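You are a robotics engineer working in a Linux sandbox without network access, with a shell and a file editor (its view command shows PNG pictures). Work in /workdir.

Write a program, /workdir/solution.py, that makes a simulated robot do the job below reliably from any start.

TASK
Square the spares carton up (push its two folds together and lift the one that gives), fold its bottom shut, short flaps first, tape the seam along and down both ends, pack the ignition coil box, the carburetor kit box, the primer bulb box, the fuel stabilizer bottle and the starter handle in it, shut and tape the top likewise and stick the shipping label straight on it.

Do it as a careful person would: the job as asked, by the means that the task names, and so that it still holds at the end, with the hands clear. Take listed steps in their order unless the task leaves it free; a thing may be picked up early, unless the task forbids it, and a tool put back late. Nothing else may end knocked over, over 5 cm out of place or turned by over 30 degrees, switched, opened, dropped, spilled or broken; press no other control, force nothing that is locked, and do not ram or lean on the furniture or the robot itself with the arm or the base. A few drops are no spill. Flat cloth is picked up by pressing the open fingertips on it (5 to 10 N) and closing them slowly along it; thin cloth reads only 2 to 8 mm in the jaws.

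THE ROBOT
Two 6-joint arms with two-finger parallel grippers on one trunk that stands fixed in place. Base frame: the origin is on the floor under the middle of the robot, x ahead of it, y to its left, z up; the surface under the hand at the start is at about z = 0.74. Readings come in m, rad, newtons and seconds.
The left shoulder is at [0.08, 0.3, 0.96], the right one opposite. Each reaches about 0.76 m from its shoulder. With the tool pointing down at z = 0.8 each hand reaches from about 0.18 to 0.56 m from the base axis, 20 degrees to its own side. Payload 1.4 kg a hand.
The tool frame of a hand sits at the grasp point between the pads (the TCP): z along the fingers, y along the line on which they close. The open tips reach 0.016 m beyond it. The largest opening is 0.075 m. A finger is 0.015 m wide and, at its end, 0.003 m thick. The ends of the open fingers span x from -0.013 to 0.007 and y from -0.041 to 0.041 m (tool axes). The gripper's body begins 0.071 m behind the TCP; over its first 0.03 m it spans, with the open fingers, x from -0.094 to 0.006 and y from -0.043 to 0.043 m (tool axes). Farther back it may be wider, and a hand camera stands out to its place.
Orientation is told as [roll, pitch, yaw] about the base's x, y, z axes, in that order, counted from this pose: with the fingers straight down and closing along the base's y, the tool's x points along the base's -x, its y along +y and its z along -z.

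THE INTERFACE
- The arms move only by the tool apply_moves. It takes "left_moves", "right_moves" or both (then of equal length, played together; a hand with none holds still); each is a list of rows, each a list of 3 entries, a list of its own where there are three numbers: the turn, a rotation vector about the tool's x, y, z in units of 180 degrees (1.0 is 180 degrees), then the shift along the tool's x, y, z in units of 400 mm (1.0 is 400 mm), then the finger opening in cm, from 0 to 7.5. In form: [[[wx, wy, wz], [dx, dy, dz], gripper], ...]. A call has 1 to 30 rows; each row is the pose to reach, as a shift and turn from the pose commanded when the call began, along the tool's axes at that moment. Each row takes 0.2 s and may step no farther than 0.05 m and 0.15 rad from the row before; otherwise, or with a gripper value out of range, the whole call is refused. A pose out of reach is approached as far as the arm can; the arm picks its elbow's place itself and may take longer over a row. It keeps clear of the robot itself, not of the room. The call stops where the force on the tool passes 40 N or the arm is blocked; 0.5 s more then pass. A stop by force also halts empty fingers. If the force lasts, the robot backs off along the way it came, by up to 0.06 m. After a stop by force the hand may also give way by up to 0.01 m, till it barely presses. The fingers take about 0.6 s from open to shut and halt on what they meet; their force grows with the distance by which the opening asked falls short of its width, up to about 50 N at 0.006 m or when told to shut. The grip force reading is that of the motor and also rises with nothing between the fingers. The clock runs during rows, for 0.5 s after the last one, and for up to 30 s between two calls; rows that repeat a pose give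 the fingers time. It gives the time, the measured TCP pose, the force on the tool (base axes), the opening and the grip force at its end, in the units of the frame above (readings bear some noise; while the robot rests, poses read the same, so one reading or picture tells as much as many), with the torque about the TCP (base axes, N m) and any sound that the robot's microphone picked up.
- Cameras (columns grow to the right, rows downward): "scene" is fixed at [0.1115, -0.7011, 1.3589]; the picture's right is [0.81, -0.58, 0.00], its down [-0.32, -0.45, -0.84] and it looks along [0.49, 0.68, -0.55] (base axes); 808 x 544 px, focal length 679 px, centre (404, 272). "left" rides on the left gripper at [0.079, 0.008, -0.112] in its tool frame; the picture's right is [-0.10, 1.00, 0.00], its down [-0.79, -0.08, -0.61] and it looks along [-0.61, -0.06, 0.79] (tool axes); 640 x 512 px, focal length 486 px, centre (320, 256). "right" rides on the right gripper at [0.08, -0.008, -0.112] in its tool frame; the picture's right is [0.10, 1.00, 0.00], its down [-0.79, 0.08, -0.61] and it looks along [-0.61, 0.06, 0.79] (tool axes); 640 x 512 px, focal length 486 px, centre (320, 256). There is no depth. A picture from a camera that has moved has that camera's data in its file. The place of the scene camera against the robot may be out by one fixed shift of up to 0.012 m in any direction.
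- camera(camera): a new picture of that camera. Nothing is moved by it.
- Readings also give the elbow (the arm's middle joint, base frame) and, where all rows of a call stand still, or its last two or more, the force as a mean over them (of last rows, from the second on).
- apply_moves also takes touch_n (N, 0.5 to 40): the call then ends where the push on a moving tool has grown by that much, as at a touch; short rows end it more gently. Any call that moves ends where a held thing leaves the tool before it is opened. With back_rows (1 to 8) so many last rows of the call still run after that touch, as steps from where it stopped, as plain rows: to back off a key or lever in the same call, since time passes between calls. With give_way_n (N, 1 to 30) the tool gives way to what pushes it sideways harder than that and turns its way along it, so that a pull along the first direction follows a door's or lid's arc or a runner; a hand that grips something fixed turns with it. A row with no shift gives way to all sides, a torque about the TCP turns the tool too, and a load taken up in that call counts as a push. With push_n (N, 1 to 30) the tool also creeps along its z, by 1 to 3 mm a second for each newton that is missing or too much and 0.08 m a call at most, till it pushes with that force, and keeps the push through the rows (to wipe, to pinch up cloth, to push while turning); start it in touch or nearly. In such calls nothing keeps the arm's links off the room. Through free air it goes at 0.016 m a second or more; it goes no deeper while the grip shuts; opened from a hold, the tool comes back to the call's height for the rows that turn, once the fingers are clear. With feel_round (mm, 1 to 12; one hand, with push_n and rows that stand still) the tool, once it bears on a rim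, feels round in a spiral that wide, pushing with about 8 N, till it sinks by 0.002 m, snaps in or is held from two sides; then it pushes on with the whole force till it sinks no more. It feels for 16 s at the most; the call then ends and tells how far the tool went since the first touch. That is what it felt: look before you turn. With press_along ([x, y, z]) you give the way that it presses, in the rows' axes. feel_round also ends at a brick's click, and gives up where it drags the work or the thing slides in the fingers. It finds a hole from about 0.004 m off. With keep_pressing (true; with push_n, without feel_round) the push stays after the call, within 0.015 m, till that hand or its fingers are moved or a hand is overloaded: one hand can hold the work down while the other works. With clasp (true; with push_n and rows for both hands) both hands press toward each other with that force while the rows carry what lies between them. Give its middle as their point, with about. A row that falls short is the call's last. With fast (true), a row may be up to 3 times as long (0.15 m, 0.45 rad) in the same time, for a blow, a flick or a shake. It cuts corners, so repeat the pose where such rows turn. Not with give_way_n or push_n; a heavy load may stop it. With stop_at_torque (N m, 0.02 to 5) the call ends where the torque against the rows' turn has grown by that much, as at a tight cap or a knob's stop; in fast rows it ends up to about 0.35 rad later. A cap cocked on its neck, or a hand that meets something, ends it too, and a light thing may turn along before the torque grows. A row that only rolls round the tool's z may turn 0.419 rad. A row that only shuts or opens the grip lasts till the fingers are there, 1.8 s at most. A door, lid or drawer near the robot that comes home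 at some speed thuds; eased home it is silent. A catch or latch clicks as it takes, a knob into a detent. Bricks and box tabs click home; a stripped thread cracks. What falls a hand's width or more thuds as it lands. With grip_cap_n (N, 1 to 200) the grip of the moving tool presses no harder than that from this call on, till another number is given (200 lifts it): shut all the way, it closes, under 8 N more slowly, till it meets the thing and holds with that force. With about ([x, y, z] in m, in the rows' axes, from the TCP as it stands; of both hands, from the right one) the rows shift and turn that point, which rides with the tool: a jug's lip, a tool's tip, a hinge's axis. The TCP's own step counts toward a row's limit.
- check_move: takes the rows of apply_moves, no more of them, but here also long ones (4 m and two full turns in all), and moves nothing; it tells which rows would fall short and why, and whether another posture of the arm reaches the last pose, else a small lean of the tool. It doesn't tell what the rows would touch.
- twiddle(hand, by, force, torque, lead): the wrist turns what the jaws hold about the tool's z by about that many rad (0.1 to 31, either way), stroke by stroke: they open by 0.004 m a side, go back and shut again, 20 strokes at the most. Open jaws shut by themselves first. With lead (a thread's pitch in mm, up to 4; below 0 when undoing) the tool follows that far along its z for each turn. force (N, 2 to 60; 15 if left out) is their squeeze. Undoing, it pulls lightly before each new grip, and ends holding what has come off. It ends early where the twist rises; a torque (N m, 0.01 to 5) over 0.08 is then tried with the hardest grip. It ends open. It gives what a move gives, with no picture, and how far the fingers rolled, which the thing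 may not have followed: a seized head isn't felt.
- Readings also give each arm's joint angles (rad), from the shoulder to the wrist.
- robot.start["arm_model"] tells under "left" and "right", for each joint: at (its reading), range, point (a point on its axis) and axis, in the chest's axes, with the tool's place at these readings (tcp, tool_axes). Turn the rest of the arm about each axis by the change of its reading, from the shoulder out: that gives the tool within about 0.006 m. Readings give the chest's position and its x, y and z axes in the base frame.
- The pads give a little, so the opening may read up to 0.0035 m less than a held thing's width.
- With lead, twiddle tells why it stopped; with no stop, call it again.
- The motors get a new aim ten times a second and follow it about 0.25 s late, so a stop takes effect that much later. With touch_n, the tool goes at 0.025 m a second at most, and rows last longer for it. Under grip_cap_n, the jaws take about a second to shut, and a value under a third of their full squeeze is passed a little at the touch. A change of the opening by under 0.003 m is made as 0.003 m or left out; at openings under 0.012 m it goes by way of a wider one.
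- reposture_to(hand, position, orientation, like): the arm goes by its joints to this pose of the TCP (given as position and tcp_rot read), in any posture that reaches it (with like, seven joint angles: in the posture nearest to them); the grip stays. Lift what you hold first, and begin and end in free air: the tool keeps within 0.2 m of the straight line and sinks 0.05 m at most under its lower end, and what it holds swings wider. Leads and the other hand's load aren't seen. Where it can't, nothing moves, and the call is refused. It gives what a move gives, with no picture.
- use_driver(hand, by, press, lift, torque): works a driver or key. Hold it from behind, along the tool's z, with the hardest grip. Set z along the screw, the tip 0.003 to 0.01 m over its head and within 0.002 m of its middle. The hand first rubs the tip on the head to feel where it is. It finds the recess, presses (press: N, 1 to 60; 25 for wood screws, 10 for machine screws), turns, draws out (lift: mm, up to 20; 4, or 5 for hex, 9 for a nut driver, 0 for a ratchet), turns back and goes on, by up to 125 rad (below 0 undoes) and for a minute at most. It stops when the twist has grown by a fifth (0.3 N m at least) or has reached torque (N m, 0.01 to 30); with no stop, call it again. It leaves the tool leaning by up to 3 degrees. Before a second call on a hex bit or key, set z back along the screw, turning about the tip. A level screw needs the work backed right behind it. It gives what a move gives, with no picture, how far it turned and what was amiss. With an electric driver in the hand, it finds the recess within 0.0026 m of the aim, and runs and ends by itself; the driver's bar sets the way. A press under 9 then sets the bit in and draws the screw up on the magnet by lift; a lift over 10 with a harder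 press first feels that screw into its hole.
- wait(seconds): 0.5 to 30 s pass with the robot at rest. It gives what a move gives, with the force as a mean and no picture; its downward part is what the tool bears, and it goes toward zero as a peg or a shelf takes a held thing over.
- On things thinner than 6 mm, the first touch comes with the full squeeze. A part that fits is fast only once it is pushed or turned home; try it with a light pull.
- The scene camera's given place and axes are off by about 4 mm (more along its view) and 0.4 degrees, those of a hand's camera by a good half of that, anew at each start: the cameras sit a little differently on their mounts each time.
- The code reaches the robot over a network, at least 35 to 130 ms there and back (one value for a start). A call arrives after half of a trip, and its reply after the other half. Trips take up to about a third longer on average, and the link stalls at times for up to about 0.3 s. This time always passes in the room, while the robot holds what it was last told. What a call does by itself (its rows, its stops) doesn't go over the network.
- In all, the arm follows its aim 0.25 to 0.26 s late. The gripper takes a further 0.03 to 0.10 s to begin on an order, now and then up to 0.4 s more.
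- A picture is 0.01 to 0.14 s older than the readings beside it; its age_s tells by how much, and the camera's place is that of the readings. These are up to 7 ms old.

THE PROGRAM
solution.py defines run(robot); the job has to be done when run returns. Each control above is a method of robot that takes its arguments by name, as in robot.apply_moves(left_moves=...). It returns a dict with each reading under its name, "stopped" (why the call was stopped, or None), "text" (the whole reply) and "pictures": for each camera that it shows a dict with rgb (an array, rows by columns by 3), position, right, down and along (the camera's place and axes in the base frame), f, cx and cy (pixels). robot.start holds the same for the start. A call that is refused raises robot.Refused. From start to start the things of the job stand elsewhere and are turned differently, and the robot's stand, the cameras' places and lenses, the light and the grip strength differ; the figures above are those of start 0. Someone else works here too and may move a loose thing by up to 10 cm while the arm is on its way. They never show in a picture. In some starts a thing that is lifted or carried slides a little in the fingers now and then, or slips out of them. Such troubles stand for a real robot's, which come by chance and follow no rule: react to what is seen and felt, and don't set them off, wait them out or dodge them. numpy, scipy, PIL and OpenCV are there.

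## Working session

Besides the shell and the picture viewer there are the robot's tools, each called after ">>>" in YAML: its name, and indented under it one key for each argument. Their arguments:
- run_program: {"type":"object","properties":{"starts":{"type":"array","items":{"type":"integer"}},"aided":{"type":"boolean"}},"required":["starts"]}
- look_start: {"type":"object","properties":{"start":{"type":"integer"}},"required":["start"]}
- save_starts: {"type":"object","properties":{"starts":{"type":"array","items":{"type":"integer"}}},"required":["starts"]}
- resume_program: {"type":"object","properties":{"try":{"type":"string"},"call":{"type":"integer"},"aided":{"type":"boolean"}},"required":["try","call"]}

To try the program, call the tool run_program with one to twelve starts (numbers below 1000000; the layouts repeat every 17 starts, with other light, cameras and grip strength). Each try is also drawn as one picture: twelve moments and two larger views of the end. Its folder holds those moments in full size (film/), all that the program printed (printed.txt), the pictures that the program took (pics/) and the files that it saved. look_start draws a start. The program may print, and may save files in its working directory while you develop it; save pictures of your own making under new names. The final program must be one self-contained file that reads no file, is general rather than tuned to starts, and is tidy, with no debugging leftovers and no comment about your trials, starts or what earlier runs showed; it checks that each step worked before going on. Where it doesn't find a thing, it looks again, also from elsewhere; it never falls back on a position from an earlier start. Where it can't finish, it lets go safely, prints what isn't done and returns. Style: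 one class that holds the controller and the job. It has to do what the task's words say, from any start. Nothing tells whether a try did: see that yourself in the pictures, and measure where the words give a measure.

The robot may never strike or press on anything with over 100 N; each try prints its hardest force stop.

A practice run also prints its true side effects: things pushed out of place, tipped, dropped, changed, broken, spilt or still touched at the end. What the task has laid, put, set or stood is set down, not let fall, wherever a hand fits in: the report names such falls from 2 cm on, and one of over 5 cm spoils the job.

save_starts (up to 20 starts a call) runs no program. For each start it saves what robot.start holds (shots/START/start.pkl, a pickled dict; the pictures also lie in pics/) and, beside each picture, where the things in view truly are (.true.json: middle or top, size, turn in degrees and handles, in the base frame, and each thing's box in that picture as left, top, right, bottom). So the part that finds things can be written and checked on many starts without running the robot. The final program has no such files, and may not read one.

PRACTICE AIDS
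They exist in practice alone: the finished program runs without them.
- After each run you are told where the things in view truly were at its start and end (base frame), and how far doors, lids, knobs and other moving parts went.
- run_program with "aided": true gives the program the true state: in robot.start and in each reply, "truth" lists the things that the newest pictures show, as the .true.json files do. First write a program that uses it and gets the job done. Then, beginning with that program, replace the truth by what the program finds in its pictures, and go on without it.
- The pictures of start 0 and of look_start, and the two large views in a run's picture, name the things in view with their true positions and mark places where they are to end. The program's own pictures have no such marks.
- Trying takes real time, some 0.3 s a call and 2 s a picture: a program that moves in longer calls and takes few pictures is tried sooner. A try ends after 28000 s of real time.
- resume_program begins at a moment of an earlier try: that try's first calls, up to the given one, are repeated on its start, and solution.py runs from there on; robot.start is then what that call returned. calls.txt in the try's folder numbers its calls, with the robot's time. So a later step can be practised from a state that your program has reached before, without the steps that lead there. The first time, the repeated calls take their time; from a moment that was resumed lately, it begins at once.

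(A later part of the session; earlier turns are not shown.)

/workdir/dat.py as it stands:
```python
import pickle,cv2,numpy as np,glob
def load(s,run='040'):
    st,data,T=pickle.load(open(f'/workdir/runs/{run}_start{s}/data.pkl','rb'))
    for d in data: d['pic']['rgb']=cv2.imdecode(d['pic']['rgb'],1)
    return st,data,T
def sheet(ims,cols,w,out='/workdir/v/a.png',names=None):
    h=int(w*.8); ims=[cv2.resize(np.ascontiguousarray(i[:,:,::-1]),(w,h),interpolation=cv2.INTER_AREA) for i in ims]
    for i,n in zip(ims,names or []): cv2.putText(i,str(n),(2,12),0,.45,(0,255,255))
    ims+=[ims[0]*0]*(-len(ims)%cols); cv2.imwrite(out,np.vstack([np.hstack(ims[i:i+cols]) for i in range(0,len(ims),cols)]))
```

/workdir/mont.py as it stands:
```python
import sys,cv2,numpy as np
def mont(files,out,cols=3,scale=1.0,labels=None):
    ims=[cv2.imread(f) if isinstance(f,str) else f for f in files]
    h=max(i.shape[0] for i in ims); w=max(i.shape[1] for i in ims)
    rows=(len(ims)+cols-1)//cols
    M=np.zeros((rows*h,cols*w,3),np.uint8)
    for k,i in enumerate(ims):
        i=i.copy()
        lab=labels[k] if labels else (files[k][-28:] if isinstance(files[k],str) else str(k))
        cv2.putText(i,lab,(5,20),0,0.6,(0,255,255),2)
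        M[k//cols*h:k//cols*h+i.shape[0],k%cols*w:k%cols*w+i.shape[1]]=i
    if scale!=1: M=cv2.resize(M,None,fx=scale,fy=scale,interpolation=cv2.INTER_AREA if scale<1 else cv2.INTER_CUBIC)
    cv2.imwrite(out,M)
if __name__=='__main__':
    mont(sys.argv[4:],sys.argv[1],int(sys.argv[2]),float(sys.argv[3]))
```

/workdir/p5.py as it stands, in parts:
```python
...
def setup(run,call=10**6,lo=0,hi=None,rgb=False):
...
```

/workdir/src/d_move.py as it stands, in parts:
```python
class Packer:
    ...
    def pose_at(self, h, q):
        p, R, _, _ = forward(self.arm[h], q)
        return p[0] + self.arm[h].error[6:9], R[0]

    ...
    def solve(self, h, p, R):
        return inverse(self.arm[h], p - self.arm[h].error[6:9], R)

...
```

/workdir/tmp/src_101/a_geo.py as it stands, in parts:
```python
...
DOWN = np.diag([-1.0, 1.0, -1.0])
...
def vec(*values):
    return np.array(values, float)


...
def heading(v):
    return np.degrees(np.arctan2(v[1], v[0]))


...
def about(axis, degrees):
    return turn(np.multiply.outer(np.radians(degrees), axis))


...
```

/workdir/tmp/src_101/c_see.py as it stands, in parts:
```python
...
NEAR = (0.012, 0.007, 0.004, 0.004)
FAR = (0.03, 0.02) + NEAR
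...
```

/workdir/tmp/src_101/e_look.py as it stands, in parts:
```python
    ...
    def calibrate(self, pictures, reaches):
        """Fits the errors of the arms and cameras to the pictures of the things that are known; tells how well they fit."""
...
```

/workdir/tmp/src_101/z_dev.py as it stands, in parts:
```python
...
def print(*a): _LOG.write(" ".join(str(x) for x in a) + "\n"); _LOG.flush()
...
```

```bash
cd /workdir; ls runs/101_start100/pics | head -60; cat runs/101_start100/printed.txt | tail -30 | cut -c1-300; cat pv.py; cat p5.py
```

```text
000_left.json
000_left.png
000_right.json
000_right.png
000_scene.json
000_scene.png
003_scene.json
003_scene.png
005_left.json
005_left.png
008_left.json
008_left.png
010_left.json
010_left.png
013_left.json
013_left.png
015_left.json
015_left.png
017_left.json
017_left.png
022_right.json
022_right.png
025_right.json
025_right.png
027_right.json
027_right.png
030_right.json
030_right.png
032_right.json
032_right.png
034_right.json
034_right.png
040_left.json
040_left.png
042_left.json
042_left.png
045_left.json
045_left.png
052_left.json
052_left.png
054_left.json
054_left.png
058_left.json
058_left.png
060_left.json
060_left.png
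063_left.json
063_left.png
065_left.json
065_left.png
068_left.json
068_left.png
072_right.json
072_right.png
074_right.json
074_right.png
077_right.json
077_right.png
079_right.json
079_right.png
"""pv.py cols width  run:call:cam[:x0,y0,x1,y1] ..."""
from p5 import *
ims=[]
for a in sys.argv[3:]:
    run,n,cam,*crop=a.split(':'); it=records(run.replace('_','_start')); next(it)
    d=min((d for d in it if d['source']==cam and abs(d['n']-int(n))<40),key=lambda d:abs(d['n']-int(n)))
    im=cv2.imdecode(d['png'],1)[:,:,::-1].copy()
    if crop: x0,y0,x1,y1=map(int,crop[0].split(',')); im=im[y0:y1,x0:x1]
    w=int(sys.argv[2]); im=cv2.resize(im,(w,w*im.shape[0]//im.shape[1]),interpolation=cv2.INTER_CUBIC if w>im.shape[1] else cv2.INTER_AREA)
    cv2.putText(im,f"{run} #{d['n']}",(4,16),0,.55,(0,255,255),2); ims.append(im)
import mont; mont.mont(ims,'v/a.png',int(sys.argv[1]),1,['']*len(ims))
"""offline harness on pics.pkl / states.pkl"""
import glob,sys,time,os,pickle
os.chdir('/workdir')
from dat import sheet
exec(''.join(open(f).read() for f in sorted(glob.glob('/workdir/src/[a-z]_*.py'))))
class Rob:
    rows=0; Refused=Exception
def records(run):
    f=open(f'/workdir/runs/{run}/pics.pkl','rb'); yield pickle.load(f)
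    try:
        while True: yield pickle.load(f)
    except EOFError: pass
def setup(run,call=10**6,lo=0,hi=None,rgb=False):
    it=records(run); r=Rob(); r.start=next(it); os.makedirs('tmp/p',exist_ok=True); os.chdir('tmp/p'); P=Dev(r,state=(run,call)); os.chdir('/workdir'); pics=[]
    P.save=lambda:0
    for d in it:
        if not lo<=d['n']<=(hi or call): continue
        p=SimpleNamespace(**d); im=cv2.imdecode(p.png,1)
        hid=shadow(p,p.cover); hid[410:]|=p.source in HANDS; p.image=develop(im,hid); pics.append(p)
        if rgb: p.rgb=im
        del p.png
    P.place_cameras(pics)
    if run<'072' and pics: P.learn_tints(pics)
    else:
        for p in pics: balance(p,P.tints[p.source])
    return P,pics
def draw(P,p,name,thing,size=None,mag=1):
    im=cv2.resize(p.rgb,None,fx=mag,fy=mag,interpolation=cv2.INTER_CUBIC); U=[]
    for b,c in parts_of(name,thing):
        w,pl,px,nm=outline(p,b,P.obstacles(name,'unknown'))
        if not len(w): continue
        sc=p.focal/max(norm(b[0][0]-p.eye),.15); off,vis=find_edges(p,c,px,nm,max(3,round(.006*sc))); U+=list(px[vis])
        for u,o,v in zip(px,off,vis):
            if v: cv2.circle(im,tuple((u*mag*16-8).astype(int)),24,(0,255,0) if abs(o)<max(2,.003*sc) else (255,0,255),-1,cv2.LINE_AA,4)
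    if len(U)<8: return None
    if size is None: return im
    c=(np.min(U,0)+np.max(U,0))/2*mag; s=int(max(np.ptp(U,axis=0).max()*1.3,size)*mag)
    return cv2.getRectSubPix(im,(int(s*1.25),s),tuple(c))
```

```bash
cd /workdir; cat > tmp/q1.py <<'E'
from p5 import *
P,pics=setup('101_start100',71,rgb=True)
import mont
ims=[];lab=[]
for p in pics:
    if p.source!='left':
        ims.append(cv2.resize(p.rgb[:,:,::-1],(400,320))); lab.append(f"{p.source} {p.n}")
mont.mont(ims,'v/a.png',4,1,lab)
for n,t in P.things.items(): print(n,t.origin.round(3),round(heading(t.axes[:,0])))
print(P.arm['left'].error.round(3),P.arm['right'].error.round(3),P.scene_error.round(3),sep='\n')
E
cp tmp/q1.py q1.py; python3 q1.py; cat src/z_dev.py | head -114
```

```text
tape gun [-0.176 -0.519  0.74 ] 48
leaflet [ 0.484 -0.492  0.74 ] -137
starter handle [ 0.367 -0.037  0.74 ] -48
primer bulb box [0.513 0.047 0.74 ] 43
ignition coil box [ 0.475 -0.165  0.74 ] -139
fuel stabilizer bottle [0.356 0.066 0.74 ] -120
carburetor kit box [ 0.596 -0.027  0.74 ] 46
label feeder [ 0.568 -0.356  0.74 ] -47


from scipy.optimize import least_squares
import pickle, os, time as _time, traceback
np.set_printoptions(precision=4, suppress=True, linewidth=220)
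_LOG = open("log.txt", "w") if os.getcwd() != "/workdir" else __import__("sys").stdout
_print = print
def print(*a): _LOG.write(" ".join(str(x) for x in a) + "\n"); _LOG.flush()
WN = ["front", "right", "back", "left"]
class Spy:
    def __init__(s, robot, dev): s.robot, s.dev, s.start, s.Refused = robot, dev, robot.start, robot.Refused
    def __getattr__(s, name):
        def call(**kw):
            r = getattr(s.robot, name)(**kw); s.dev.n += 1; s.dev.upd(r)
            x = [l for l in r.get("text", "").split("\n") if l and not l.startswith(("t:", "left_", "right_", "chest", "right joints", "left joints", "stops so far"))]
            if r.get("stopped") or "out of reach" in r.get("text", ""): print("  STOP", s.dev.n, x)
            elif name != "camera" and x: print("  TEXT", s.dev.n, x)
            return r
        return call
def true_pose(t, n): return vec(*t["centre"][:2], t["yaw"] - 90 * (n == "starter handle"))
class Dev(Packer):
    def __init__(s, robot, state=None):
        s.n = 0; s.k = 0; s.T = {}; s.seen = {}; s.upd(robot.start); s._fake = getattr(robot, "rows", None) == 0
        start = robot.start
        if state:
            first = pickle.load(open(f"/workdir/runs/{state[0]}/pics.pkl", "rb"))
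            robot.start = start = dict(first, **{k: v for k, v in start.items() if k != "pictures"})
        else: pickle.dump(start, open("pics.pkl", "wb"))
        super().__init__(Spy(robot, s))
        if state:
            pickle.dump(first, open("pics.pkl", "wb"))
            f = open(f"/workdir/runs/{state[0]}/states.pkl", "rb"); got = None
            try:
                while True:
                    n, b = pickle.load(f)
                    if n <= state[1]: got = b
            except EOFError: pass
            s.__dict__.update(pickle.loads(got)); s.n = state[1]
            for c in [s.carton, s.across, s.slanted, *s.maybe]:
                if c and not hasattr(c, "taped"): c.taped = ()
            for h in HANDS:
                if not hasattr(s.hand[h], "grasp"): s.hold(h)
    def upd(s, r):
        if r.get("truth"): s.seen = {t["name"].replace("red ", ""): t for t in r["truth"]}; s.T.update(s.seen)
    def keep(s, picture, shot, cover):
        if s._fake: return
        rec = dict(n=s.n, t=s.reading["t"], png=cv2.imencode(".png", shot["rgb"], [16, 1])[1], cover=np.float32(cover), truth=s.seen,
                   **{k: v for k, v in vars(picture).items() if k != "image"})
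        picture.n = s.n
        with open("pics.pkl", "ab") as f: pickle.dump(rec, f)
    def off(s, name, thing):
        if name == "carton":
            c = s.true_carton(s.T)
            if c is None: return "?"
            R = thing.axes @ c.axes.T
            return "%.0f %.0f %.0f mm %.1f deg sk %.0f/%.0f" % (*(1e3 * (thing.origin - c.origin)), np.degrees(rotvec_of(R))[2], thing.skew, c.skew)
        if name not in s.T: return "at %.3f %.3f %.0f" % (*thing.origin[:2], heading(thing.axes[:, 0]))
        t = true_pose(s.T[name], name)
        return "%.0f %.0f mm %.1f deg" % (*(1e3 * (thing.origin[:2] - t[:2])), wrap(heading(thing.axes[:, 0]) - t[2], 180 if "box" in name else 360))
    def judge(s, name, found):
        print("   find", name[:7], f"#{s.n}", " | ".join(s.off(name, t) + " %.2f %d" % (sh, t.seen) for t, sh in sorted(found, key=lambda x: -x[1])[:2]))
    def mark(s, name):
        print("MARK", name, "call", s.n, "t", s.reading["t"], "cpu %.0f" % _time.process_time()); s.save()
    def save(s):
        b = pickle.dumps({k: v for k, v in s.__dict__.items() if k not in ("robot", "reading", "turns") and not k.startswith("_") and not callable(v)})
        with open("states.pkl", "ab") as f: pickle.dump((s.n, b), f)
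    def play(s, rows, **kw):
        s.save()
        try: return super().play(rows, **kw)
        finally: s.save()
    def true_carton(s, T=None):
        T = s.seen if T is None else T
        c = altered(s.carton) if s.carton else make_carton(ZERO, np.eye(3), 2.); c.flaps = c.flaps.copy(); names = {"spares carton": 0}
        for i, w in enumerate(WN):
            if i: names[f"spares carton {w} wall"] = i
            for e, en in enumerate(("bottom", "top")):
                n = f"spares carton {w} {en} flap"; names[n] = 4 + 4 * e + i
                if n in T: c.flaps[e, i] = T[n]["now"]
            if i and f"spares carton {w} wall" in T: a = T[f"spares carton {w} wall"]["now"]; c.skew = 180 - a if i == 2 else a
        c0 = altered(c, origin=ZERO, axes=np.eye(3)); P = panels(c0); A, B = [], []
        for n, k in names.items():
            if n in T:
                A.append(P[k][0]); B.append(T[n]["centre"])
                if k >= 4: A.append(flap_frame(c0, k // 4 - 1, k % 4, 0)[0]); B.append(T[n]["pivot"])
        if len(A) < 4: return None
        A, B = np.array(A), np.array(B); R = Rotation.align_vectors(B - B.mean(0), A - A.mean(0))[0].as_matrix()
        c.axes, c.origin = R, B.mean(0) - R @ A.mean(0); c.known = [k for n, k in names.items() if n in T]
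        return c
    def show(s, c):
        if c is None: return "unseen"
        z = c.axes[:, 2]; f = lambda e: " ".join("%d" % c.flaps[e, i] if 4 + 4 * e + i in getattr(c, "known", range(12)) else "?" for i in range(4))
        return f"at {c.origin.round(3)} x {heading(c.axes[:, 0]):.1f} z {z.round(2)} skew {c.skew:.0f} bot [{f(0)}] top [{f(1)}]"
    def rep(s, *hands):
        for h in hands or HANDS:
            (p, R), (a, Ra) = s.pose(h), s.aim(h)
            print(f"  #{s.n} t={s.reading['t']} {h[0]} pt", s.point(h).round(3), "e", (1e3 * (s.point(h) - a - Ra @ s.hand[h].contact)).round(1), "deg", np.degrees(rotvec_of(R @ Ra.T)).round(1), "F", s.reading[h + "_ft_force"], "w", s.reading[h + "_width"], s.reading[h + "_grasp_force"])
    def snap(s, name, *cams):
        s.k += 1; T = {}
        for c in cams or ("scene",):
            p = s.robot.camera(camera=c)["pictures"][c]; T.update(s.seen)
            cv2.imwrite(f"s{s.k:02d}_{name}_{c}.jpg", np.ascontiguousarray(p["rgb"][:, :, ::-1]), [1, 90])
        c = s.true_carton(T); print("==", name, f"#{s.n}", s.show(c)); return c
    def true_things(s):
        s.things = {n: make_thing(vec(*t["centre"][:2], TABLE if n not in SPARES else t["foot_top_z"][0]), about(UP, true_pose(t, n)[2])) for n, t in s.T.items() if n in SHAPES}
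    def trace(s, name, *cams):
        s.snap(name, "scene", *cams); s.rep()
    def sweep(s,works,goal):
        ok=super().sweep(works,goal)
        if s._fake:
            s.move({w.hand:[w.at(goal)] for w in works})
            for w in works: w.angle=goal
        return ok or s._fake
    def note(s):
        print("    at", " < ".join(f"{f.name}:{f.lineno}" for f in traceback.extract_tb(__import__("sys").exc_info()[2])[::-1][:5]), f"#{s.n}"); s.snap("trouble")Traceback (most recent call last):
  File "/workdir/q1.py", line 10, in <module>
    print(P.arm['left'].error.round(3),P.arm['right'].error.round(3),P.scene_error.round(3),sep='\n')
    ~~~~~^^^^^^^^^^^^^^^^^^^^^^^^^^^^^^^^^^^^^^^^^^^^^^^^^^^^^^^^^^^^^^^^^^^^^^^^^^^^^^^^^^^^^^^^^^^^
TypeError: print() got an unexpected keyword argument 'sep'
```

View /workdir/v/a.png

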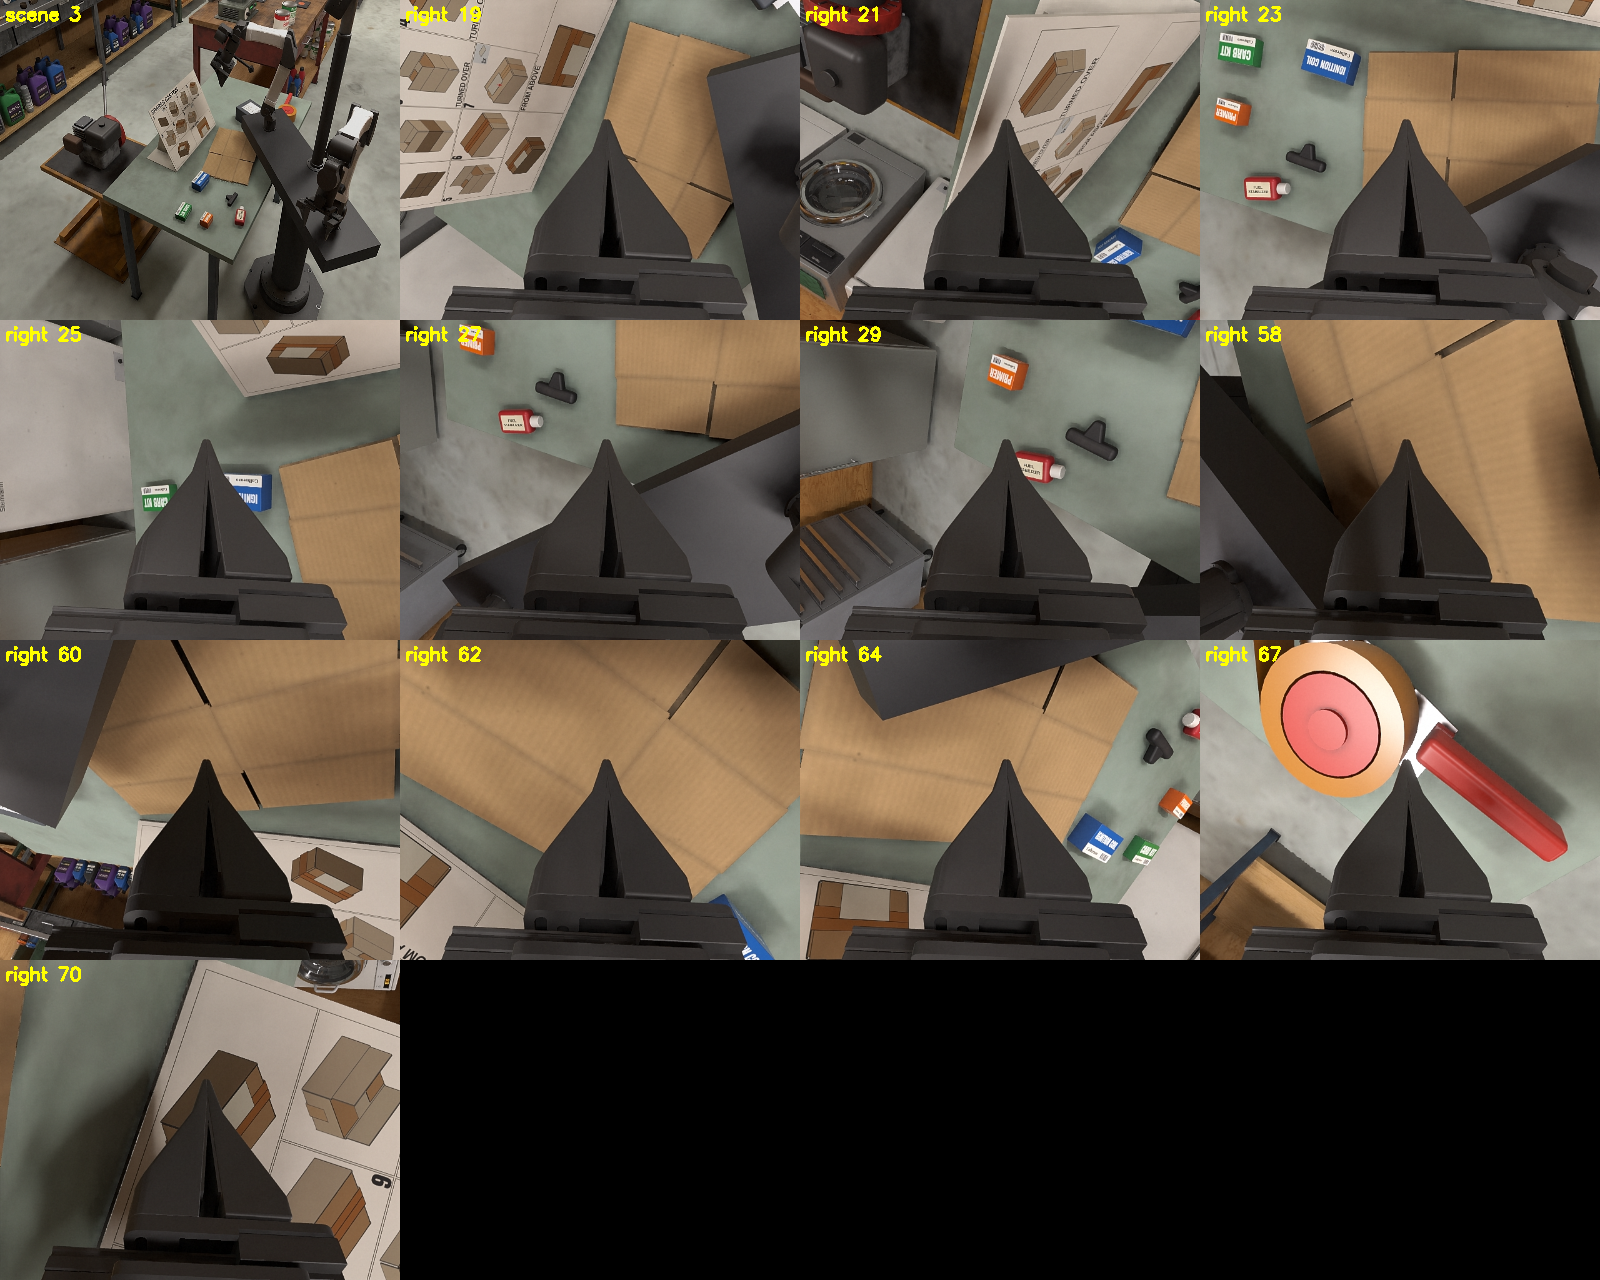

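```bash
cd /workdir; grep -n "SCANS\|^ON_TABLE\|^FAR\|^NEAR" src/*.py; for r in 084 089 094 100 101; do for d in runs/${r}_*; do s=${d##*start}; echo -n "$r s$s L$((s%17)): "; sed -n '1,/MARK finding/p' $d/log.txt | awk '/find /{ n=substr($0,9,4); split($0,a,"|"); m=split(a[1],b," "); sh=b[m-1]; if(sh<0.62) printf "%s=%s ", n, sh} /calibrated/{c=c" "$3} /no view/{nv++} END{print " | cal" c, "nv" nv}'; done; done
```

```text
src/b_things.py:87:ON_TABLE = ["tape gun", "label feeder", "leaflet", *list(SPARES)[::-1]]
src/c_see.py:15:NEAR = (0.012, 0.007, 0.004, 0.004)
src/c_see.py:16:FAR = (0.03, 0.02) + NEAR
src/c_see.py:19:SCANS = ((25, -10, -45), (0.3, 0.55)), ((60, 100, 135), (0.3, 0.5)), ((80, 45, 5, -30), (0.42, 0.65))
src/e_look.py:196:        for scan in SCANS:
src/e_look.py:268:        for scan in SCANS:
084 s32 L15: tape=0.09 labe=0.17 leaf=0.57 tape=0.11 labe=0.05  | cal 0.85 0.96 0.85 0.85 0.83 0.83 0.77 nv3
084 s33 L16: labe=0.41 labe=0.57  | cal 0.98 0.98 0.85 0.81 0.76 nv
084 s34 L0: leaf=0.56  | cal 0.91 0.96 0.86 0.86 0.82 nv
084 s35 L1:  | cal 0.85 0.95 0.82 0.82 0.78 nv
084 s36 L2:  | cal 0.76 0.97 0.85 0.85 0.82 nv
084 s37 L3: leaf=0.61  | cal 0.95 0.96 0.83 0.83 0.78 nv
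084 s38 L4: carb=0.52  | cal 0.95 0.95 0.83 0.83 0.76 nv
084 s39 L5: tape=0.61 leaf=0.55 igni=0.61  | cal 0.91 0.91 0.78 0.78 0.72 nv
084 s41 L7:  | cal 0.84 0.98 0.89 0.89 0.82 nv
084 s42 L8:  | cal 0.74 0.97 0.87 0.87 0.81 nv
084 s45 L11:  | cal 0.93 0.94 0.85 0.85 0.8 nv
084 s48 L14: leaf=0.60  | cal 0.97 0.97 0.83 0.83 0.72 nv
089 s40 L6: leaf=0.61  | cal 0.96 0.96 0.83 0.83 0.79 nv
089 s43 L9: labe=0.57 leaf=0.43  | cal 0.93 0.93 0.87 0.84 0.74 nv
089 s44 L10: leaf=0.40 star=0.56 leaf=0.54  | cal 0.96 0.96 0.87 0.84 0.78 nv
089 s46 L12: tape=0.59  | cal 0.77 0.97 0.85 0.85 0.82 nv
089 s47 L13: labe=0.60 leaf=0.44 leaf=0.52  | cal 0.98 0.98 0.89 0.84 0.82 nv
089 s49 L15: tape=0.08 labe=0.02 leaf=0.58 tape=0.09 labe=0.02  | cal 0.84 0.96 0.87 0.87 0.84 0.84 0.76 nv3
089 s50 L16: labe=0.56  | cal 0.97 0.96 0.83 0.83 0.79 nv
089 s51 L0: tape=0.59 leaf=0.56  | cal 0.88 0.97 0.85 0.85 0.81 nv
089 s53 L2:  | cal 0.76 0.97 0.87 0.87 0.82 nv
089 s56 L5: leaf=0.49 leaf=0.60  | cal 0.91 0.91 0.83 0.79 0.73 nv
089 s58 L7:  | cal 0.84 0.97 0.89 0.89 0.82 nv
089 s66 L15: tape=0.12 labe=0.20 leaf=0.57 tape=0.08 labe=0.20  | cal 0.97 0.97 0.85 0.85 0.84 0.83 0.76 nv3
094 s52 L1: leaf=0.49 leaf=0.55  | cal 0.91 0.91 0.89 0.82 0.79 nv
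094 s54 L3: leaf=0.48 leaf=0.52  | cal 0.97 0.97 0.88 0.84 0.81 nv
094 s55 L4: igni=0.60 carb=0.42 carb=0.58  | cal 0.86 0.99 0.86 0.85 0.8 nv
094 s57 L6: leaf=0.61  | cal 1.0 1.0 0.85 0.85 0.8 nv
094 s59 L8: prim=0.61 igni=0.57  | cal 0.75 0.97 0.88 0.88 0.82 nv
094 s60 L9: leaf=0.46 leaf=0.56  | cal 0.94 0.95 0.87 0.83 0.75 nv
094 s61 L10: leaf=0.45 leaf=0.50  | cal 0.96 0.96 0.87 0.83 0.79 nv
094 s62 L11: leaf=0.54 prim=0.60  | cal 0.81 0.94 0.82 0.83 0.76 nv
094 s63 L12: tape=0.53 leaf=0.16 carb=0.57 leaf=0.12 leaf=0.19 leaf=0.57  | cal 0.78 0.95 0.86 0.85 0.85 0.8 0.79 nv
094 s64 L13: leaf=0.14 leaf=0.48  | cal 0.98 0.98 0.88 0.84 0.83 nv
094 s65 L14: labe=0.56 leaf=0.39 prim=0.48 leaf=0.47 prim=0.61  | cal 0.97 0.97 0.9 0.83 0.73 nv
094 s83 L15: tape=0.08 labe=0.22 leaf=0.55 tape=0.25 labe=0.21  | cal 0.94 0.93 0.82 0.83 0.81 0.81 0.77 nv3
100 s67 L16: labe=0.58 leaf=0.61  | cal 0.97 0.96 0.82 0.82 0.79 nv
100 s68 L0: tape=0.53 leaf=0.56  | cal 0.98 0.98 0.84 0.84 0.81 nv
100 s69 L1: tape=0.60 leaf=0.53  | cal 0.85 0.98 0.83 0.83 0.8 nv
100 s70 L2: leaf=0.60 star=0.55  | cal 0.73 0.96 0.83 0.83 0.77 nv
100 s71 L3: leaf=0.46 leaf=0.51  | cal 0.87 0.98 0.87 0.84 0.78 nv
100 s72 L4: tape=0.61 leaf=0.59  | cal 0.97 0.97 0.82 0.82 0.74 nv
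100 s73 L5: tape=0.59 leaf=0.52 igni=0.61  | cal 0.91 0.92 0.78 0.78 0.72 nv
100 s74 L6:  | cal 0.85 1.0 0.86 0.87 0.8 nv
100 s75 L7:  | cal 0.82 0.99 0.9 0.9 0.82 nv
100 s76 L8: leaf=0.60  | cal 0.75 0.95 0.86 0.86 0.8 nv
100 s77 L9: leaf=0.47  | cal 0.96 0.96 0.88 0.85 0.72 nv
100 s78 L10: leaf=0.52  | cal 0.98 0.98 0.86 0.86 0.78 nv
101 s100 L15: tape=0.56 labe=0.25 leaf=0.60 labe=0.41  | cal 0.85 0.94 0.85 0.72 0.68 nv3
101 s79 L11: prim=0.59  | cal 0.94 0.94 0.85 0.85 0.8 nv
101 s80 L12: tape=0.51 leaf=0.61  | cal 0.96 0.96 0.81 0.81 0.8 nv
101 s81 L13: leaf=0.44 leaf=0.52  | cal 0.87 0.96 0.9 0.85 0.81 nv
101 s82 L14: leaf=0.57  | cal 0.98 0.98 0.84 0.84 0.73 nv
101 s84 L16: labe=0.51 leaf=0.51  | cal 0.79 0.97 0.81 0.81 0.74 nv
101 s85 L0: tape=0.60 leaf=0.58  | cal 0.97 0.97 0.84 0.84 0.8 nv
101 s86 L1: leaf=0.59  | cal 0.97 0.97 0.82 0.82 0.78 nv
101 s90 L5: leaf=0.57  | cal 0.95 0.95 0.8 0.8 0.73 nv
101 s91 L6: leaf=0.59  | cal 0.87 0.97 0.87 0.87 0.8 nv
101 s94 L9: labe=0.58 leaf=0.49  | cal 0.84 0.98 0.88 0.86 0.74 nv
101 s95 L10: leaf=0.35 leaf=0.43  | cal 0.96 0.96 0.89 0.84 0.79 nv
```

```bash
cd /workdir; sed -n 1,215p src/d_move.py
```

```text
class Packer:
    """The controller of both arms, and the job."""

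    def __init__(self, robot):
        self.robot, self.reading = robot, robot.start
        chest, chest_axes = np.array(self.reading["chest position"]), np.array(self.reading["chest axes"])
        self.arm = {h: make_arm(self.reading["arm_model"][h], chest, chest_axes) for h in HANDS}
        self.hand = {h: SimpleNamespace(grip=7.5) for h in HANDS}
        self.turns, self.random, self.failures = tool_turns(), np.random.default_rng(0), 0
        self.things, self.carton, self.maybe, self.scene_error, self.tints = {}, None, [], np.zeros(6), {}
        self.table, self.across, self.slanted, self.pinch = (ZERO, np.eye(3), np.full(3, np.inf)), None, None, None
        self.heard, self.runs, self.empty_grip = "", 0, 0.0
        self.astray, self.doubts, self.homes, self.sealed = None, Counter(), {}, set()
        for h in HANDS:
            (p, R), (eye, axes) = self.read_pose(h), camera_pose(self.reading["pictures"][h])
            self.arm[h].mount = (eye - p) @ R, R.T @ axes
            self.hold(h)
            self.resync(h)

    # ------------------------------------------------------------ where the arms are

    def angles(self, h):
        return np.array(self.reading[h + "_joint angles"])[JOINTS]

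    def read_pose(self, h):
        turned = Rotation.from_euler("xyz", self.reading[h + "_tcp_rot"]).as_matrix()
        return np.array(self.reading[h + "_position"]), turned @ DOWN

    def load_torques(self, h, q, push):
        """The torques about the joints of what the hand carries and of the answer to its push."""
        hand = self.hand[h]
        p, R, P, A = forward(self.arm[h], q)
        return joint_torques(P, A, p + R @ hand.middle, -hand.weight * UP) - joint_torques(P, A, p + R @ hand.contact, push)

    def posture(self, h):
        """The joint angles as they truly are."""
        arm, q = self.arm[h], self.angles(h)
        return q + arm.error[:6] + FLEX * (own_weight(arm, q) + self.load_torques(h, q, self.hand[h].push))[0]

    def pose_at(self, h, q):
        p, R, _, _ = forward(self.arm[h], q)
        return p[0] + self.arm[h].error[6:9], R[0]

    def pose(self, h):
        return self.pose_at(h, self.posture(h))

    def aim(self, h):
        return self.pose_at(h, self.hand[h].q)

    def point(self, h):
        """Where the point that the hand works with is."""
        p, R = self.pose(h)
        return p + R @ self.hand[h].contact

    def felt(self, h):
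        """The force with which the hand pushes, from how far it has stayed behind its aim."""
        hand = self.hand[h]
        p, R, P, A = forward(self.arm[h], hand.q)
        levers = np.cross(A[0], p + R @ hand.contact - P[0]) / (STIFFNESS * FRICTION)[:, None]
        return hand.push + np.linalg.lstsq(levers, (hand.q - self.posture(h)) / FRICTION, rcond=None)[0]

    def solve(self, h, p, R):
        return inverse(self.arm[h], p - self.arm[h].error[6:9], R)

    def resync(self, h):
        hand = self.hand[h]
        hand.push, hand.lag, hand.trim = ZERO, np.zeros(6), np.zeros(6)
        hand.q, hand.command = self.posture(h), self.read_pose(h)

    def aim_here(self, h):
        """Has the motors aim at the pose that the hand has; a row that falls short leaves their aim unknown."""
        with suppress(self.robot.Refused):
            self.reading = self.robot.reposture_to(hand=h, position=self.reading[h + "_position"],
                                                   orientation=self.reading[h + "_tcp_rot"], like=self.reading[h + "_joint angles"])

    def hold(self, h, name=None, grasp=None):
        """Notes what a hand holds, and how."""
        hand = self.hand[h]
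        hand.load, hand.grasp, hand.weight, hand.middle, hand.contact, hand.held = name, grasp, 0.0, ZERO, TIP, np.zeros((0, 4))
        if name in WARES:
            ware, (place, axes) = WARES[name], grasp
            hand.weight, hand.middle = ware.weight, (ware.middle - place) @ axes
            hand.contact = (ROLLER - place) @ axes if name == "tape gun" else TIP
            hand.held = np.c_[(ware.balls[:, :3] - place) @ axes, ware.balls[:, 3]]

    def held_thing(self, h, grasp=None):
        (p, R), (place, axes) = self.pose(h), grasp or self.hand[h].grasp
        return make_thing(p - R @ axes.T @ place, R @ axes.T)

    def check_holds(self):
        """Notes what has left a hand as lying on the table below it."""
        for h, hand in self.hand.items():
            if hand.load in WARES and self.reading[h + "_width"] < jaw_width(hand.load, hand.grasp) - 0.012:
                name, thing = hand.load, self.held_thing(h)
                self.things[name], self.astray = lying(name, thing.origin, about(UP, heading(thing.axes[:, 0]))), (name, h)
                self.hold(h)
                raise RuntimeError(f"the {name} has slipped out of the {h} hand")
            if hand.load == "label" and self.reading[h + "_grasp_force"] < 1.12 * self.empty_grip:
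                self.hold(h)
                raise RuntimeError("the label isn't between the fingers")

    # ------------------------------------------------------------ moving

    def play(self, rows, **options):
        """Runs {hand: (postures, grips, pushes)}, with aims that make up for load, friction and the arms' errors."""
        aims, lags = {}, {}
        for h, (q, grip, push) in rows.items():
            arm, hand = self.arm[h], self.hand[h]
            load, lags[h] = self.load_torques(h, q, push), [hand.lag]
            for step in np.diff(q, axis=0, prepend=[hand.q]):
                lags[h].append(np.clip(lags[h][-1] + step / 0.002, -1, 1))
            motors = (q - arm.error[:6] - FLEX * (own_weight(arm, q) + load) - load / STIFFNESS
                      + FRICTION * lags[h][1:] + hand.trim)
            p, R, _, _ = forward(arm, np.clip(motors, arm.range[:, 0] + 0.01, arm.range[:, 1] - 0.01))
            aims[h] = np.r_[[hand.command[0]], p], np.r_[[hand.command[1]], R]
        shifts = {h: np.diff(p, axis=0) for h, (p, _) in aims.items()}
        turns = {h: rotvec_of(R[:-1].transpose(0, 2, 1) @ R[1:]) for h, (_, R) in aims.items()}
        parts = np.max([np.maximum(norm(shifts[h]) / 0.048, norm(turns[h]) / 0.145) for h in rows], 0).astype(int) + 1
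        index, share = np.repeat(np.arange(len(parts)), parts), np.concatenate([np.arange(1, n + 1) / n for n in parts])
        aims = {h: (p[index] + shifts[h][index] * share[:, None], R[index] @ turn(turns[h][index] * share[:, None]))
                for h, (p, R) in aims.items()}
        first = 0
        while first < len(index):
            steps = {}
            for h, (p, R) in aims.items():
                p0, R0 = self.hand[h].command
                steps[h] = rotvec_of(R0.T @ R[first:first + 30]) / np.pi, (p[first:first + 30] - p0) @ R0 / 0.4
            wide = np.flatnonzero(np.max([norm(w) for w, _ in steps.values()], 0) > 0.9)
            count = wide[0] if len(wide) else min(30, len(index) - first)
            self.reading = self.robot.apply_moves(**options, **{
                h + "_moves": [[w[k].tolist(), d[k].tolist(), float(rows[h][1][index[first + k]])] for k in range(count)]
                for h, (w, d) in steps.items()})
            self.heard += " ".join(re.findall("heard: .*", self.reading["text"]))
            short = re.search(r"out of reach.*?row (\d+)", self.reading["text"])
            first += int(short[1]) if short else count
            for h, (q, grip, push) in rows.items():
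                hand, k = self.hand[h], index[first - 1]
                hand.q, hand.grip, hand.push, hand.lag = q[k], grip[k], push[k], lags[h][k + 1]
                hand.command = aims[h][0][first - 1], aims[h][1][first - 1]
            reset = [h for h in HANDS if self.reading["stopped"] or f"{h} hand out of reach" in self.reading["text"]]
            for h in reset:
                self.resync(h)
                if not self.reading["stopped"]:
                    self.aim_here(h)
            self.check_holds()
            if reset:
                return False
        return True

    def move(self, ways, speed=0.12, hold=0, strict=True, **options):
        """Moves along straight lines through {hand: [(p, R, grip, push), ...]}; what is left out or None stays."""
        last = {h: (*self.aim(h), self.hand[h].grip, self.hand[h].push) for h in ways}
        rows = {h: [] for h in ways}
        for i in range(max(len(way) for way in ways.values())):
            ends = {}
            for h, way in ways.items():
                given = (*way[min(i, len(way) - 1)], None, None, None)
                ends[h] = [old if new is None else new for old, new in zip(last[h], given)]
            turns = {h: rotvec_of(last[h][1].T @ ends[h][1]) for h in ways}
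            count = 1 + int(max(max(norm(ends[h][0] - last[h][0]) / (0.2 * speed), norm(turns[h]) / min(0.12, 2 * speed),
                                    norm(ends[h][3] - last[h][3]) / 2.5) for h in ways))
            for h, share in product(ways, np.arange(1, count + 1) / count):
                (p0, R0, _, f0), (p1, _, grip, f1) = last[h], ends[h]
                rows[h].append((p0 + (p1 - p0) * share, R0 @ turn(turns[h] * share), grip, f0 + (f1 - f0) * share))
            last = ends
        for h in ways:
            p, R, grip, push = (np.array(part) for part in zip(*rows[h] + rows[h][-1:] * hold))
            q, margin = self.solve(h, p, R)
            if margin.min() < min(-0.04, margin[0] - 0.02):
                raise RuntimeError(f"the {h} hand can't reach where it has to go")
            rows[h] = q, grip, push
        if not self.play(rows, **options) and strict:
            raise RuntimeError(self.reading["stopped"] or "a hand fell short of its way")

    def settle(self, *hands, within=0.0012, rounds=3):
        """Trims the aims till the hands have come to rest where they should, unless they bear on something."""
        for _ in range(rounds):
            rows = {}
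            for h in hands:
                hand, (p, R) = self.hand[h], self.aim(h)
                if norm(self.point(h) - p - R @ hand.contact) > within and norm(vec(*self.reading[h + "_ft_force"])) < 14:
                    miss = hand.q - self.posture(h)
                    hand.trim = hand.trim + np.where(np.abs(miss) > 0.0015, miss, 0)
                    rows[h] = np.array([hand.q] * 2), [hand.grip] * 2, np.array([hand.push] * 2)
            if not rows or not self.play(rows):
                return

    def nudge(self, h, shift=ZERO, grip=None, push=None, **options):
        self.move({h: [(self.aim(h)[0] + shift, None, grip, push)]}, **options)

    def wait(self, seconds):
        self.reading = self.robot.wait(seconds=seconds)

    # ------------------------------------------------------------ keeping clear

    def obstacles(self, *without):
        things = {name: moved(SHAPES[name], thing.origin, thing.axes) for name, thing in self.things.items()}
        things["carton"] = panels(self.carton) if self.carton else []
        return FURNITURE + [box for name, boxes in things.items() if name not in without for box in boxes]

    def balls(self, h, q=None, grip=None):
        hand = self.hand[h]
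        carried = np.r_[hand_balls(SIDE[h], hand.grip if grip is None else grip), hand.held]
        return arm_balls(self.arm[h], hand.q if q is None else q, carried)

    @staticmethod
    def gaps(balls, boxes, other=None):
        """How far each ball (n, m) is from the boxes and from the other arm's balls."""
        centres, radii = balls
        low, high = centres.min((0, 1)) - 0.09, centres.max((0, 1)) + 0.09
        near = [b for b in boxes if (np.abs(b[0] - (low + high) / 2) < (high - low) / 2 + np.abs(b[1]) @ b[2]).all()]
        gap = box_distance(centres, near).min(-1) if near else np.full(centres.shape[:2], 0.1)
        if other is not None:
```

```bash
cd /workdir; for r in 094 100 101; do for d in runs/${r}_*; do s=${d##*start}; echo -n "$r s$s L$((s%17)): "; sed -n '/MARK finding/,/MARK squar/p' $d/log.txt | grep -A4 "press carton" | grep "^  #" | head -12 | awk '{h=$3; match($0,/F \[[^]]*\]/); f=substr($0,RSTART,RLENGTH); n=split(f,a,","); gsub(/\]/,"",a[3]); printf "%s%s ", h, a[3]} END{print ""}'; done; done
```

```text
094 s52 L1: r 12.7 l 7.4 r 7.3 l 6.7 
094 s54 L3: r 10.8 l 6.1 r 5.8 l 5.9 
094 s55 L4: r 8.1 l 9.0 r 6.8 l 9.8 r 11.4 l 9.9 r 10.7 l 9.7 
094 s57 L6: r 7.2 l 8.4 r 4.4 l 3.2 
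094 s59 L8: l 7.0 r 12.4 l 8.0 r 5.7 
094 s60 L9: r 6.7 l 8.5 r 6.3 l 8.9 
094 s61 L10: l 8.9 r 8.2 l 4.4 r 4.6 
094 s62 L11: r 9.9 l 10.8 r 5.8 l 10.0 
094 s63 L12: r 8.9 l 8.5 r 8.3 l 2.9 
094 s64 L13: r 8.7 l 9.0 r 5.4 l 5.1 
094 s65 L14: r 9.1 l 8.1 r 7.5 l 6.7 
094 s83 L15: l 6.8 r 11.0 l 8.5 r 4.8 
100 s67 L16: 
100 s68 L0: l 6.7 r 8.6 l 3.9 r 8.4 
100 s69 L1: r 9.8 l 9.4 r 7.0 l 3.1 
100 s70 L2: r 12.7 l 6.6 r 8.8 l 7.6 r 15.6 l 7.4 r 6.4 l 5.7 
100 s71 L3: r 7.0 l 8.9 r 6.0 l 8.4 
100 s72 L4: r 9.7 l 4.9 r 7.1 l 5.7 
100 s73 L5: r 8.7 l 7.0 r 5.1 l 6.2 r 14.5 l 6.5 r 9.5 l 9.8 
100 s74 L6: r 6.7 l 9.2 r 3.7 l 4.8 
100 s75 L7: r 7.6 l 8.4 r 8.6 l 8.0 
100 s76 L8: l 7.3 r 11.5 l 7.8 r 4.3 
100 s77 L9: r 7.4 l 8.4 r 5.5 l 8.4 r 11.5 l 7.6 r 7.6 l 7.5 
100 s78 L10: r 5.5 l 9.6 r 2.5 l 3.2 
101 s100 L15: r 6.8 l 9.3 r 0.8 l 6.4 r 2.7 l 9.5 r 0.5 l 7.1 l 10.9 r 2.4 l 9.8 r 0.9 
101 s79 L11: r 9.6 l 8.4 r 5.1 l 4.9 
101 s80 L12: r 9.6 l 7.8 r 7.5 l 3.5 
101 s81 L13: r 13.5 l 11.6 r 8.7 l 7.7 
101 s82 L14: r 8.3 l 12.0 r 4.3 l 4.8 
101 s84 L16: 
101 s85 L0: r 8.4 l 7.8 r 7.6 l 3.6 
101 s86 L1: r 7.2 l 7.4 r 4.5 l 8.4 
101 s90 L5: r 6.6 l 9.5 r 4.4 l 6.8 
101 s91 L6: r 8.4 l 7.5 r 5.8 l 4.2 
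101 s94 L9: r 8.6 l 7.9 r 5.9 l 8.8 
101 s95 L10: l 5.9 r 10.9 l 3.0 r 5.6 
```

```bash
cd /workdir; cat > q1.py <<'E'
from p5 import *
P,pics=setup('101_start100',71)
def tips():
    out=[]
    for q in Q: out.append(P.pose_at('right',q+P.arm['right'].error[:6])[0])
    return np.array(out)
R=DOWN@about(Y,0)
Q=[P.solve('right',vec(*xy,0.76),R)[0][0]-P.arm['right'].error[:6] for xy in [(0.38,-0.14),(0.155,-0.61),(0.4,-0.3),(-0.09,-0.62)]]
a=tips(); print(P.arm['right'].error.round(3))
del P.things['label feeder']
P.arm['right'].error=P.arm['right'].error*0; P.arm['left'].error=P.arm['left'].error*0
P.calibrate(pics,(0.05,0.04)+FAR); P.calibrate(pics,FAR); P.calibrate(pics,NEAR)
print(P.arm['right'].error.round(3)); print((1e3*(tips()-a)).round(1))
E
python3 q1.py
```

```text
[-0.004 -0.01   0.001 -0.007 -0.012  0.034  0.003  0.001 -0.     0.    -0.004 -0.003  0.002  0.002  0.006]
   calibrated 29 0.8
   calibrated 29 0.8
   calibrated 29 0.8
[-0.004 -0.01   0.001 -0.008 -0.012  0.033  0.003  0.    -0.     0.    -0.004 -0.003  0.002  0.002  0.006]
[[ 0.7 -0.6  0.2]
 [ 0.7 -1.   0.2]
 [ 0.8 -0.7  0.2]
 [ 0.5 -1.1  0.2]]
```

```bash
cd /workdir; cat p51.py; python3 p51.py 101_start100 272 282 right; python3 p51.py 101_start100 325 333 right; python3 p51.py 101_start100 325 333 left; grep -n "^FLEX\|^STIFF\|^FRICTION\|^ARM_SPREAD" src/*.py
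```

```text
from p5 import *
def states(run):
    f=open(f'runs/{run}/states.pkl','rb')
    try:
        while True: yield pickle.load(f)
    except EOFError: pass
run,lo,hi,h=sys.argv[1],int(sys.argv[2]),int(sys.argv[3]),sys.argv[4]
for n,b in dict(states(run)).items():
    if lo<=n<=hi:
        d=pickle.loads(b); hand,arm=d['hand'][h],d['arm'][h]; p,R,Pj,A=forward(arm,hand.q)
        J=np.c_[np.cross(A[0],p[0]-Pj[0]),A[0]]; G=np.linalg.inv(J)[:3]
        print(n,(p[0]+arm.error[6:9]).round(4),R[0][:,2].round(2),'q',hand.q.round(2),'trim',np.degrees(hand.trim).round(1),'fric N %.0f'%norm(np.abs(G)@(FRICTION*STIFFNESS)),hand.grip)
272 [ 0.3178 -0.1578  0.8101] [ 0.07 -0.01 -1.  ] q [ 0.56  0.39  2.07  0.63  1.61 -0.23] trim [0. 0. 0. 0. 0. 0.] fric N 8 0
275 [ 0.3178 -0.1578  0.8101] [ 0.07 -0.01 -1.  ] q [ 0.56  0.39  2.07  0.63  1.61 -0.23] trim [0. 0. 0. 0. 0. 0.] fric N 8 0
276 [ 0.3178 -0.1578  0.7749] [ 0.07 -0.01 -1.  ] q [ 0.56  0.48  2.12  0.49  1.61 -0.23] trim [ 0.3 -1.8 -1.2  2.1 -0.6  0.7] fric N 8 0
277 [ 0.3178 -0.1578  0.7749] [ 0.07 -0.01 -1.  ] q [ 0.56  0.48  2.12  0.49  1.61 -0.23] trim [ 0.2 -3.5 -2.2  3.9 -1.6  0.6] fric N 8 0
278 [ 0.3178 -0.1578  0.7749] [ 0.07 -0.01 -1.  ] q [ 0.56  0.48  2.12  0.49  1.61 -0.23] trim [ 0.  -4.3 -2.5  4.4 -2.4  0.4] fric N 8 0
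279 [ 0.3178 -0.1578  0.7749] [ 0.07 -0.01 -1.  ] q [ 0.56  0.48  2.12  0.49  1.61 -0.23] trim [ 0.  -4.3 -2.5  4.4 -2.4  0.4] fric N 8 0
280 [ 0.3178 -0.1578  0.7649] [ 0.07 -0.01 -1.  ] q [ 0.56  0.5   2.12  0.46  1.61 -0.23] trim [ 0.  -4.3 -2.5  4.4 -2.4  0.4] fric N 8 0
281 [ 0.3575 -0.1471  0.7649] [ 0.07 -0.01 -1.  ] q [ 0.53  0.61  1.93  0.54  1.61 -0.27] trim [ 0.  -4.3 -2.5  4.4 -2.4  0.4] fric N 8 0
282 [ 0.3751 -0.1376  0.8149] [ 0.13  0.05 -0.99] q [ 0.52  0.5   1.87  0.64  1.59 -0.27] trim [ 0.  -4.3 -2.5  4.4 -2.4  0.4] fric N 8 0
326 [ 0.3999 -0.146   0.8077] [ 0.07 -0.01 -1.  ] q [0.42 0.64 1.67 0.77 1.6  0.15] trim [0. 0. 0. 0. 0. 0.] fric N 8 0
327 [ 0.3999 -0.146   0.7748] [ 0.07 -0.01 -1.  ] q [0.42 0.71 1.71 0.67 1.6  0.15] trim [ 0.2 -1.2 -1.4  2.1 -1.3  0.8] fric N 8 0
328 [ 0.3999 -0.146   0.7748] [ 0.07 -0.01 -1.  ] q [0.42 0.71 1.71 0.67 1.6  0.15] trim [ 0.3 -2.2 -2.8  4.  -2.4  1.1] fric N 8 0
329 [ 0.3999 -0.146   0.7748] [ 0.07 -0.01 -1.  ] q [0.42 0.71 1.71 0.67 1.6  0.15] trim [ 0.  -3.3 -2.5  3.6 -2.4  0.8] fric N 8 0
330 [ 0.3999 -0.146   0.7748] [ 0.07 -0.01 -1.  ] q [0.42 0.71 1.71 0.67 1.6  0.15] trim [ 0.  -3.3 -2.5  3.6 -2.4  0.8] fric N 8 0
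331 [ 0.3999 -0.146   0.7648] [ 0.07 -0.01 -1.  ] q [0.42 0.73 1.72 0.64 1.6  0.15] trim [ 0.  -3.3 -2.5  3.6 -2.4  0.8] fric N 8 0
332 [ 0.4332 -0.1373  0.7648] [ 0.07 -0.01 -1.  ] q [0.41 0.84 1.51 0.73 1.6  0.14] trim [ 0.  -3.3 -2.5  3.6 -2.4  0.8] fric N 9 0
333 [ 0.4503 -0.1336  0.8099] [ 0.13  0.03 -0.99] q [0.4  0.75 1.46 0.8  1.6  0.13] trim [ 0.  -3.3 -2.5  3.6 -2.4  0.8] fric N 9 0
326 [0.3461 0.0286 0.8078] [ 0.07 -0.01 -1.  ] q [ 0.84  0.72  1.57  0.8   1.62 -0.72] trim [0. 0. 0. 0. 0. 0.] fric N 9 0
327 [0.3461 0.0286 0.7749] [ 0.07 -0.01 -1.  ] q [ 0.84  0.79  1.6   0.7   1.62 -0.72] trim [0. 0. 0. 0. 0. 0.] fric N 9 0
328 [0.3461 0.0286 0.7749] [ 0.07 -0.01 -1.  ] q [ 0.84  0.79  1.6   0.7   1.62 -0.72] trim [0. 0. 0. 0. 0. 0.] fric N 9 0
329 [0.3461 0.0286 0.7749] [ 0.07 -0.01 -1.  ] q [ 0.84  0.79  1.6   0.7   1.62 -0.72] trim [0. 0. 0. 0. 0. 0.] fric N 9 0
330 [0.3461 0.0286 0.7749] [ 0.07 -0.01 -1.  ] q [ 0.84  0.79  1.6   0.7   1.62 -0.72] trim [0. 0. 0. 0. 0. 0.] fric N 9 0
331 [0.3461 0.0286 0.7649] [ 0.07 -0.01 -1.  ] q [ 0.84  0.81  1.61  0.67  1.62 -0.72] trim [0. 0. 0. 0. 0. 0.] fric N 9 0
332 [0.3417 0.0197 0.7649] [ 0.07 -0.01 -1.  ] q [ 0.86  0.82  1.59  0.69  1.62 -0.7 ] trim [0. 0. 0. 0. 0. 0.] fric N 9 0
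333 [0.3431 0.0246 0.8136] [ 0.07  0.02 -1.  ] q [ 0.86  0.73  1.54  0.84  1.63 -0.7 ] trim [0. 0. 0. 0. 0. 0.] fric N 9 0
src/a_geo.py:27:STIFFNESS = np.array([80.0, 80.0, 80.0, 10.0, 10.0, 10.0])
src/a_geo.py:28:FRICTION = np.array([0.007, 0.007, 0.010, 0.009, 0.007, 0.009])
src/a_geo.py:29:FLEX = np.radians([0.09, 0.09, 0.12, 0.3, 0.3, 0.3])
src/c_see.py:13:ARM_SPREAD, SCENE_SPREAD = np.repeat([0.02, 0.02, 0.01, 0.002, 0.004], 3), np.repeat([0.007, 0.006], 3)
```

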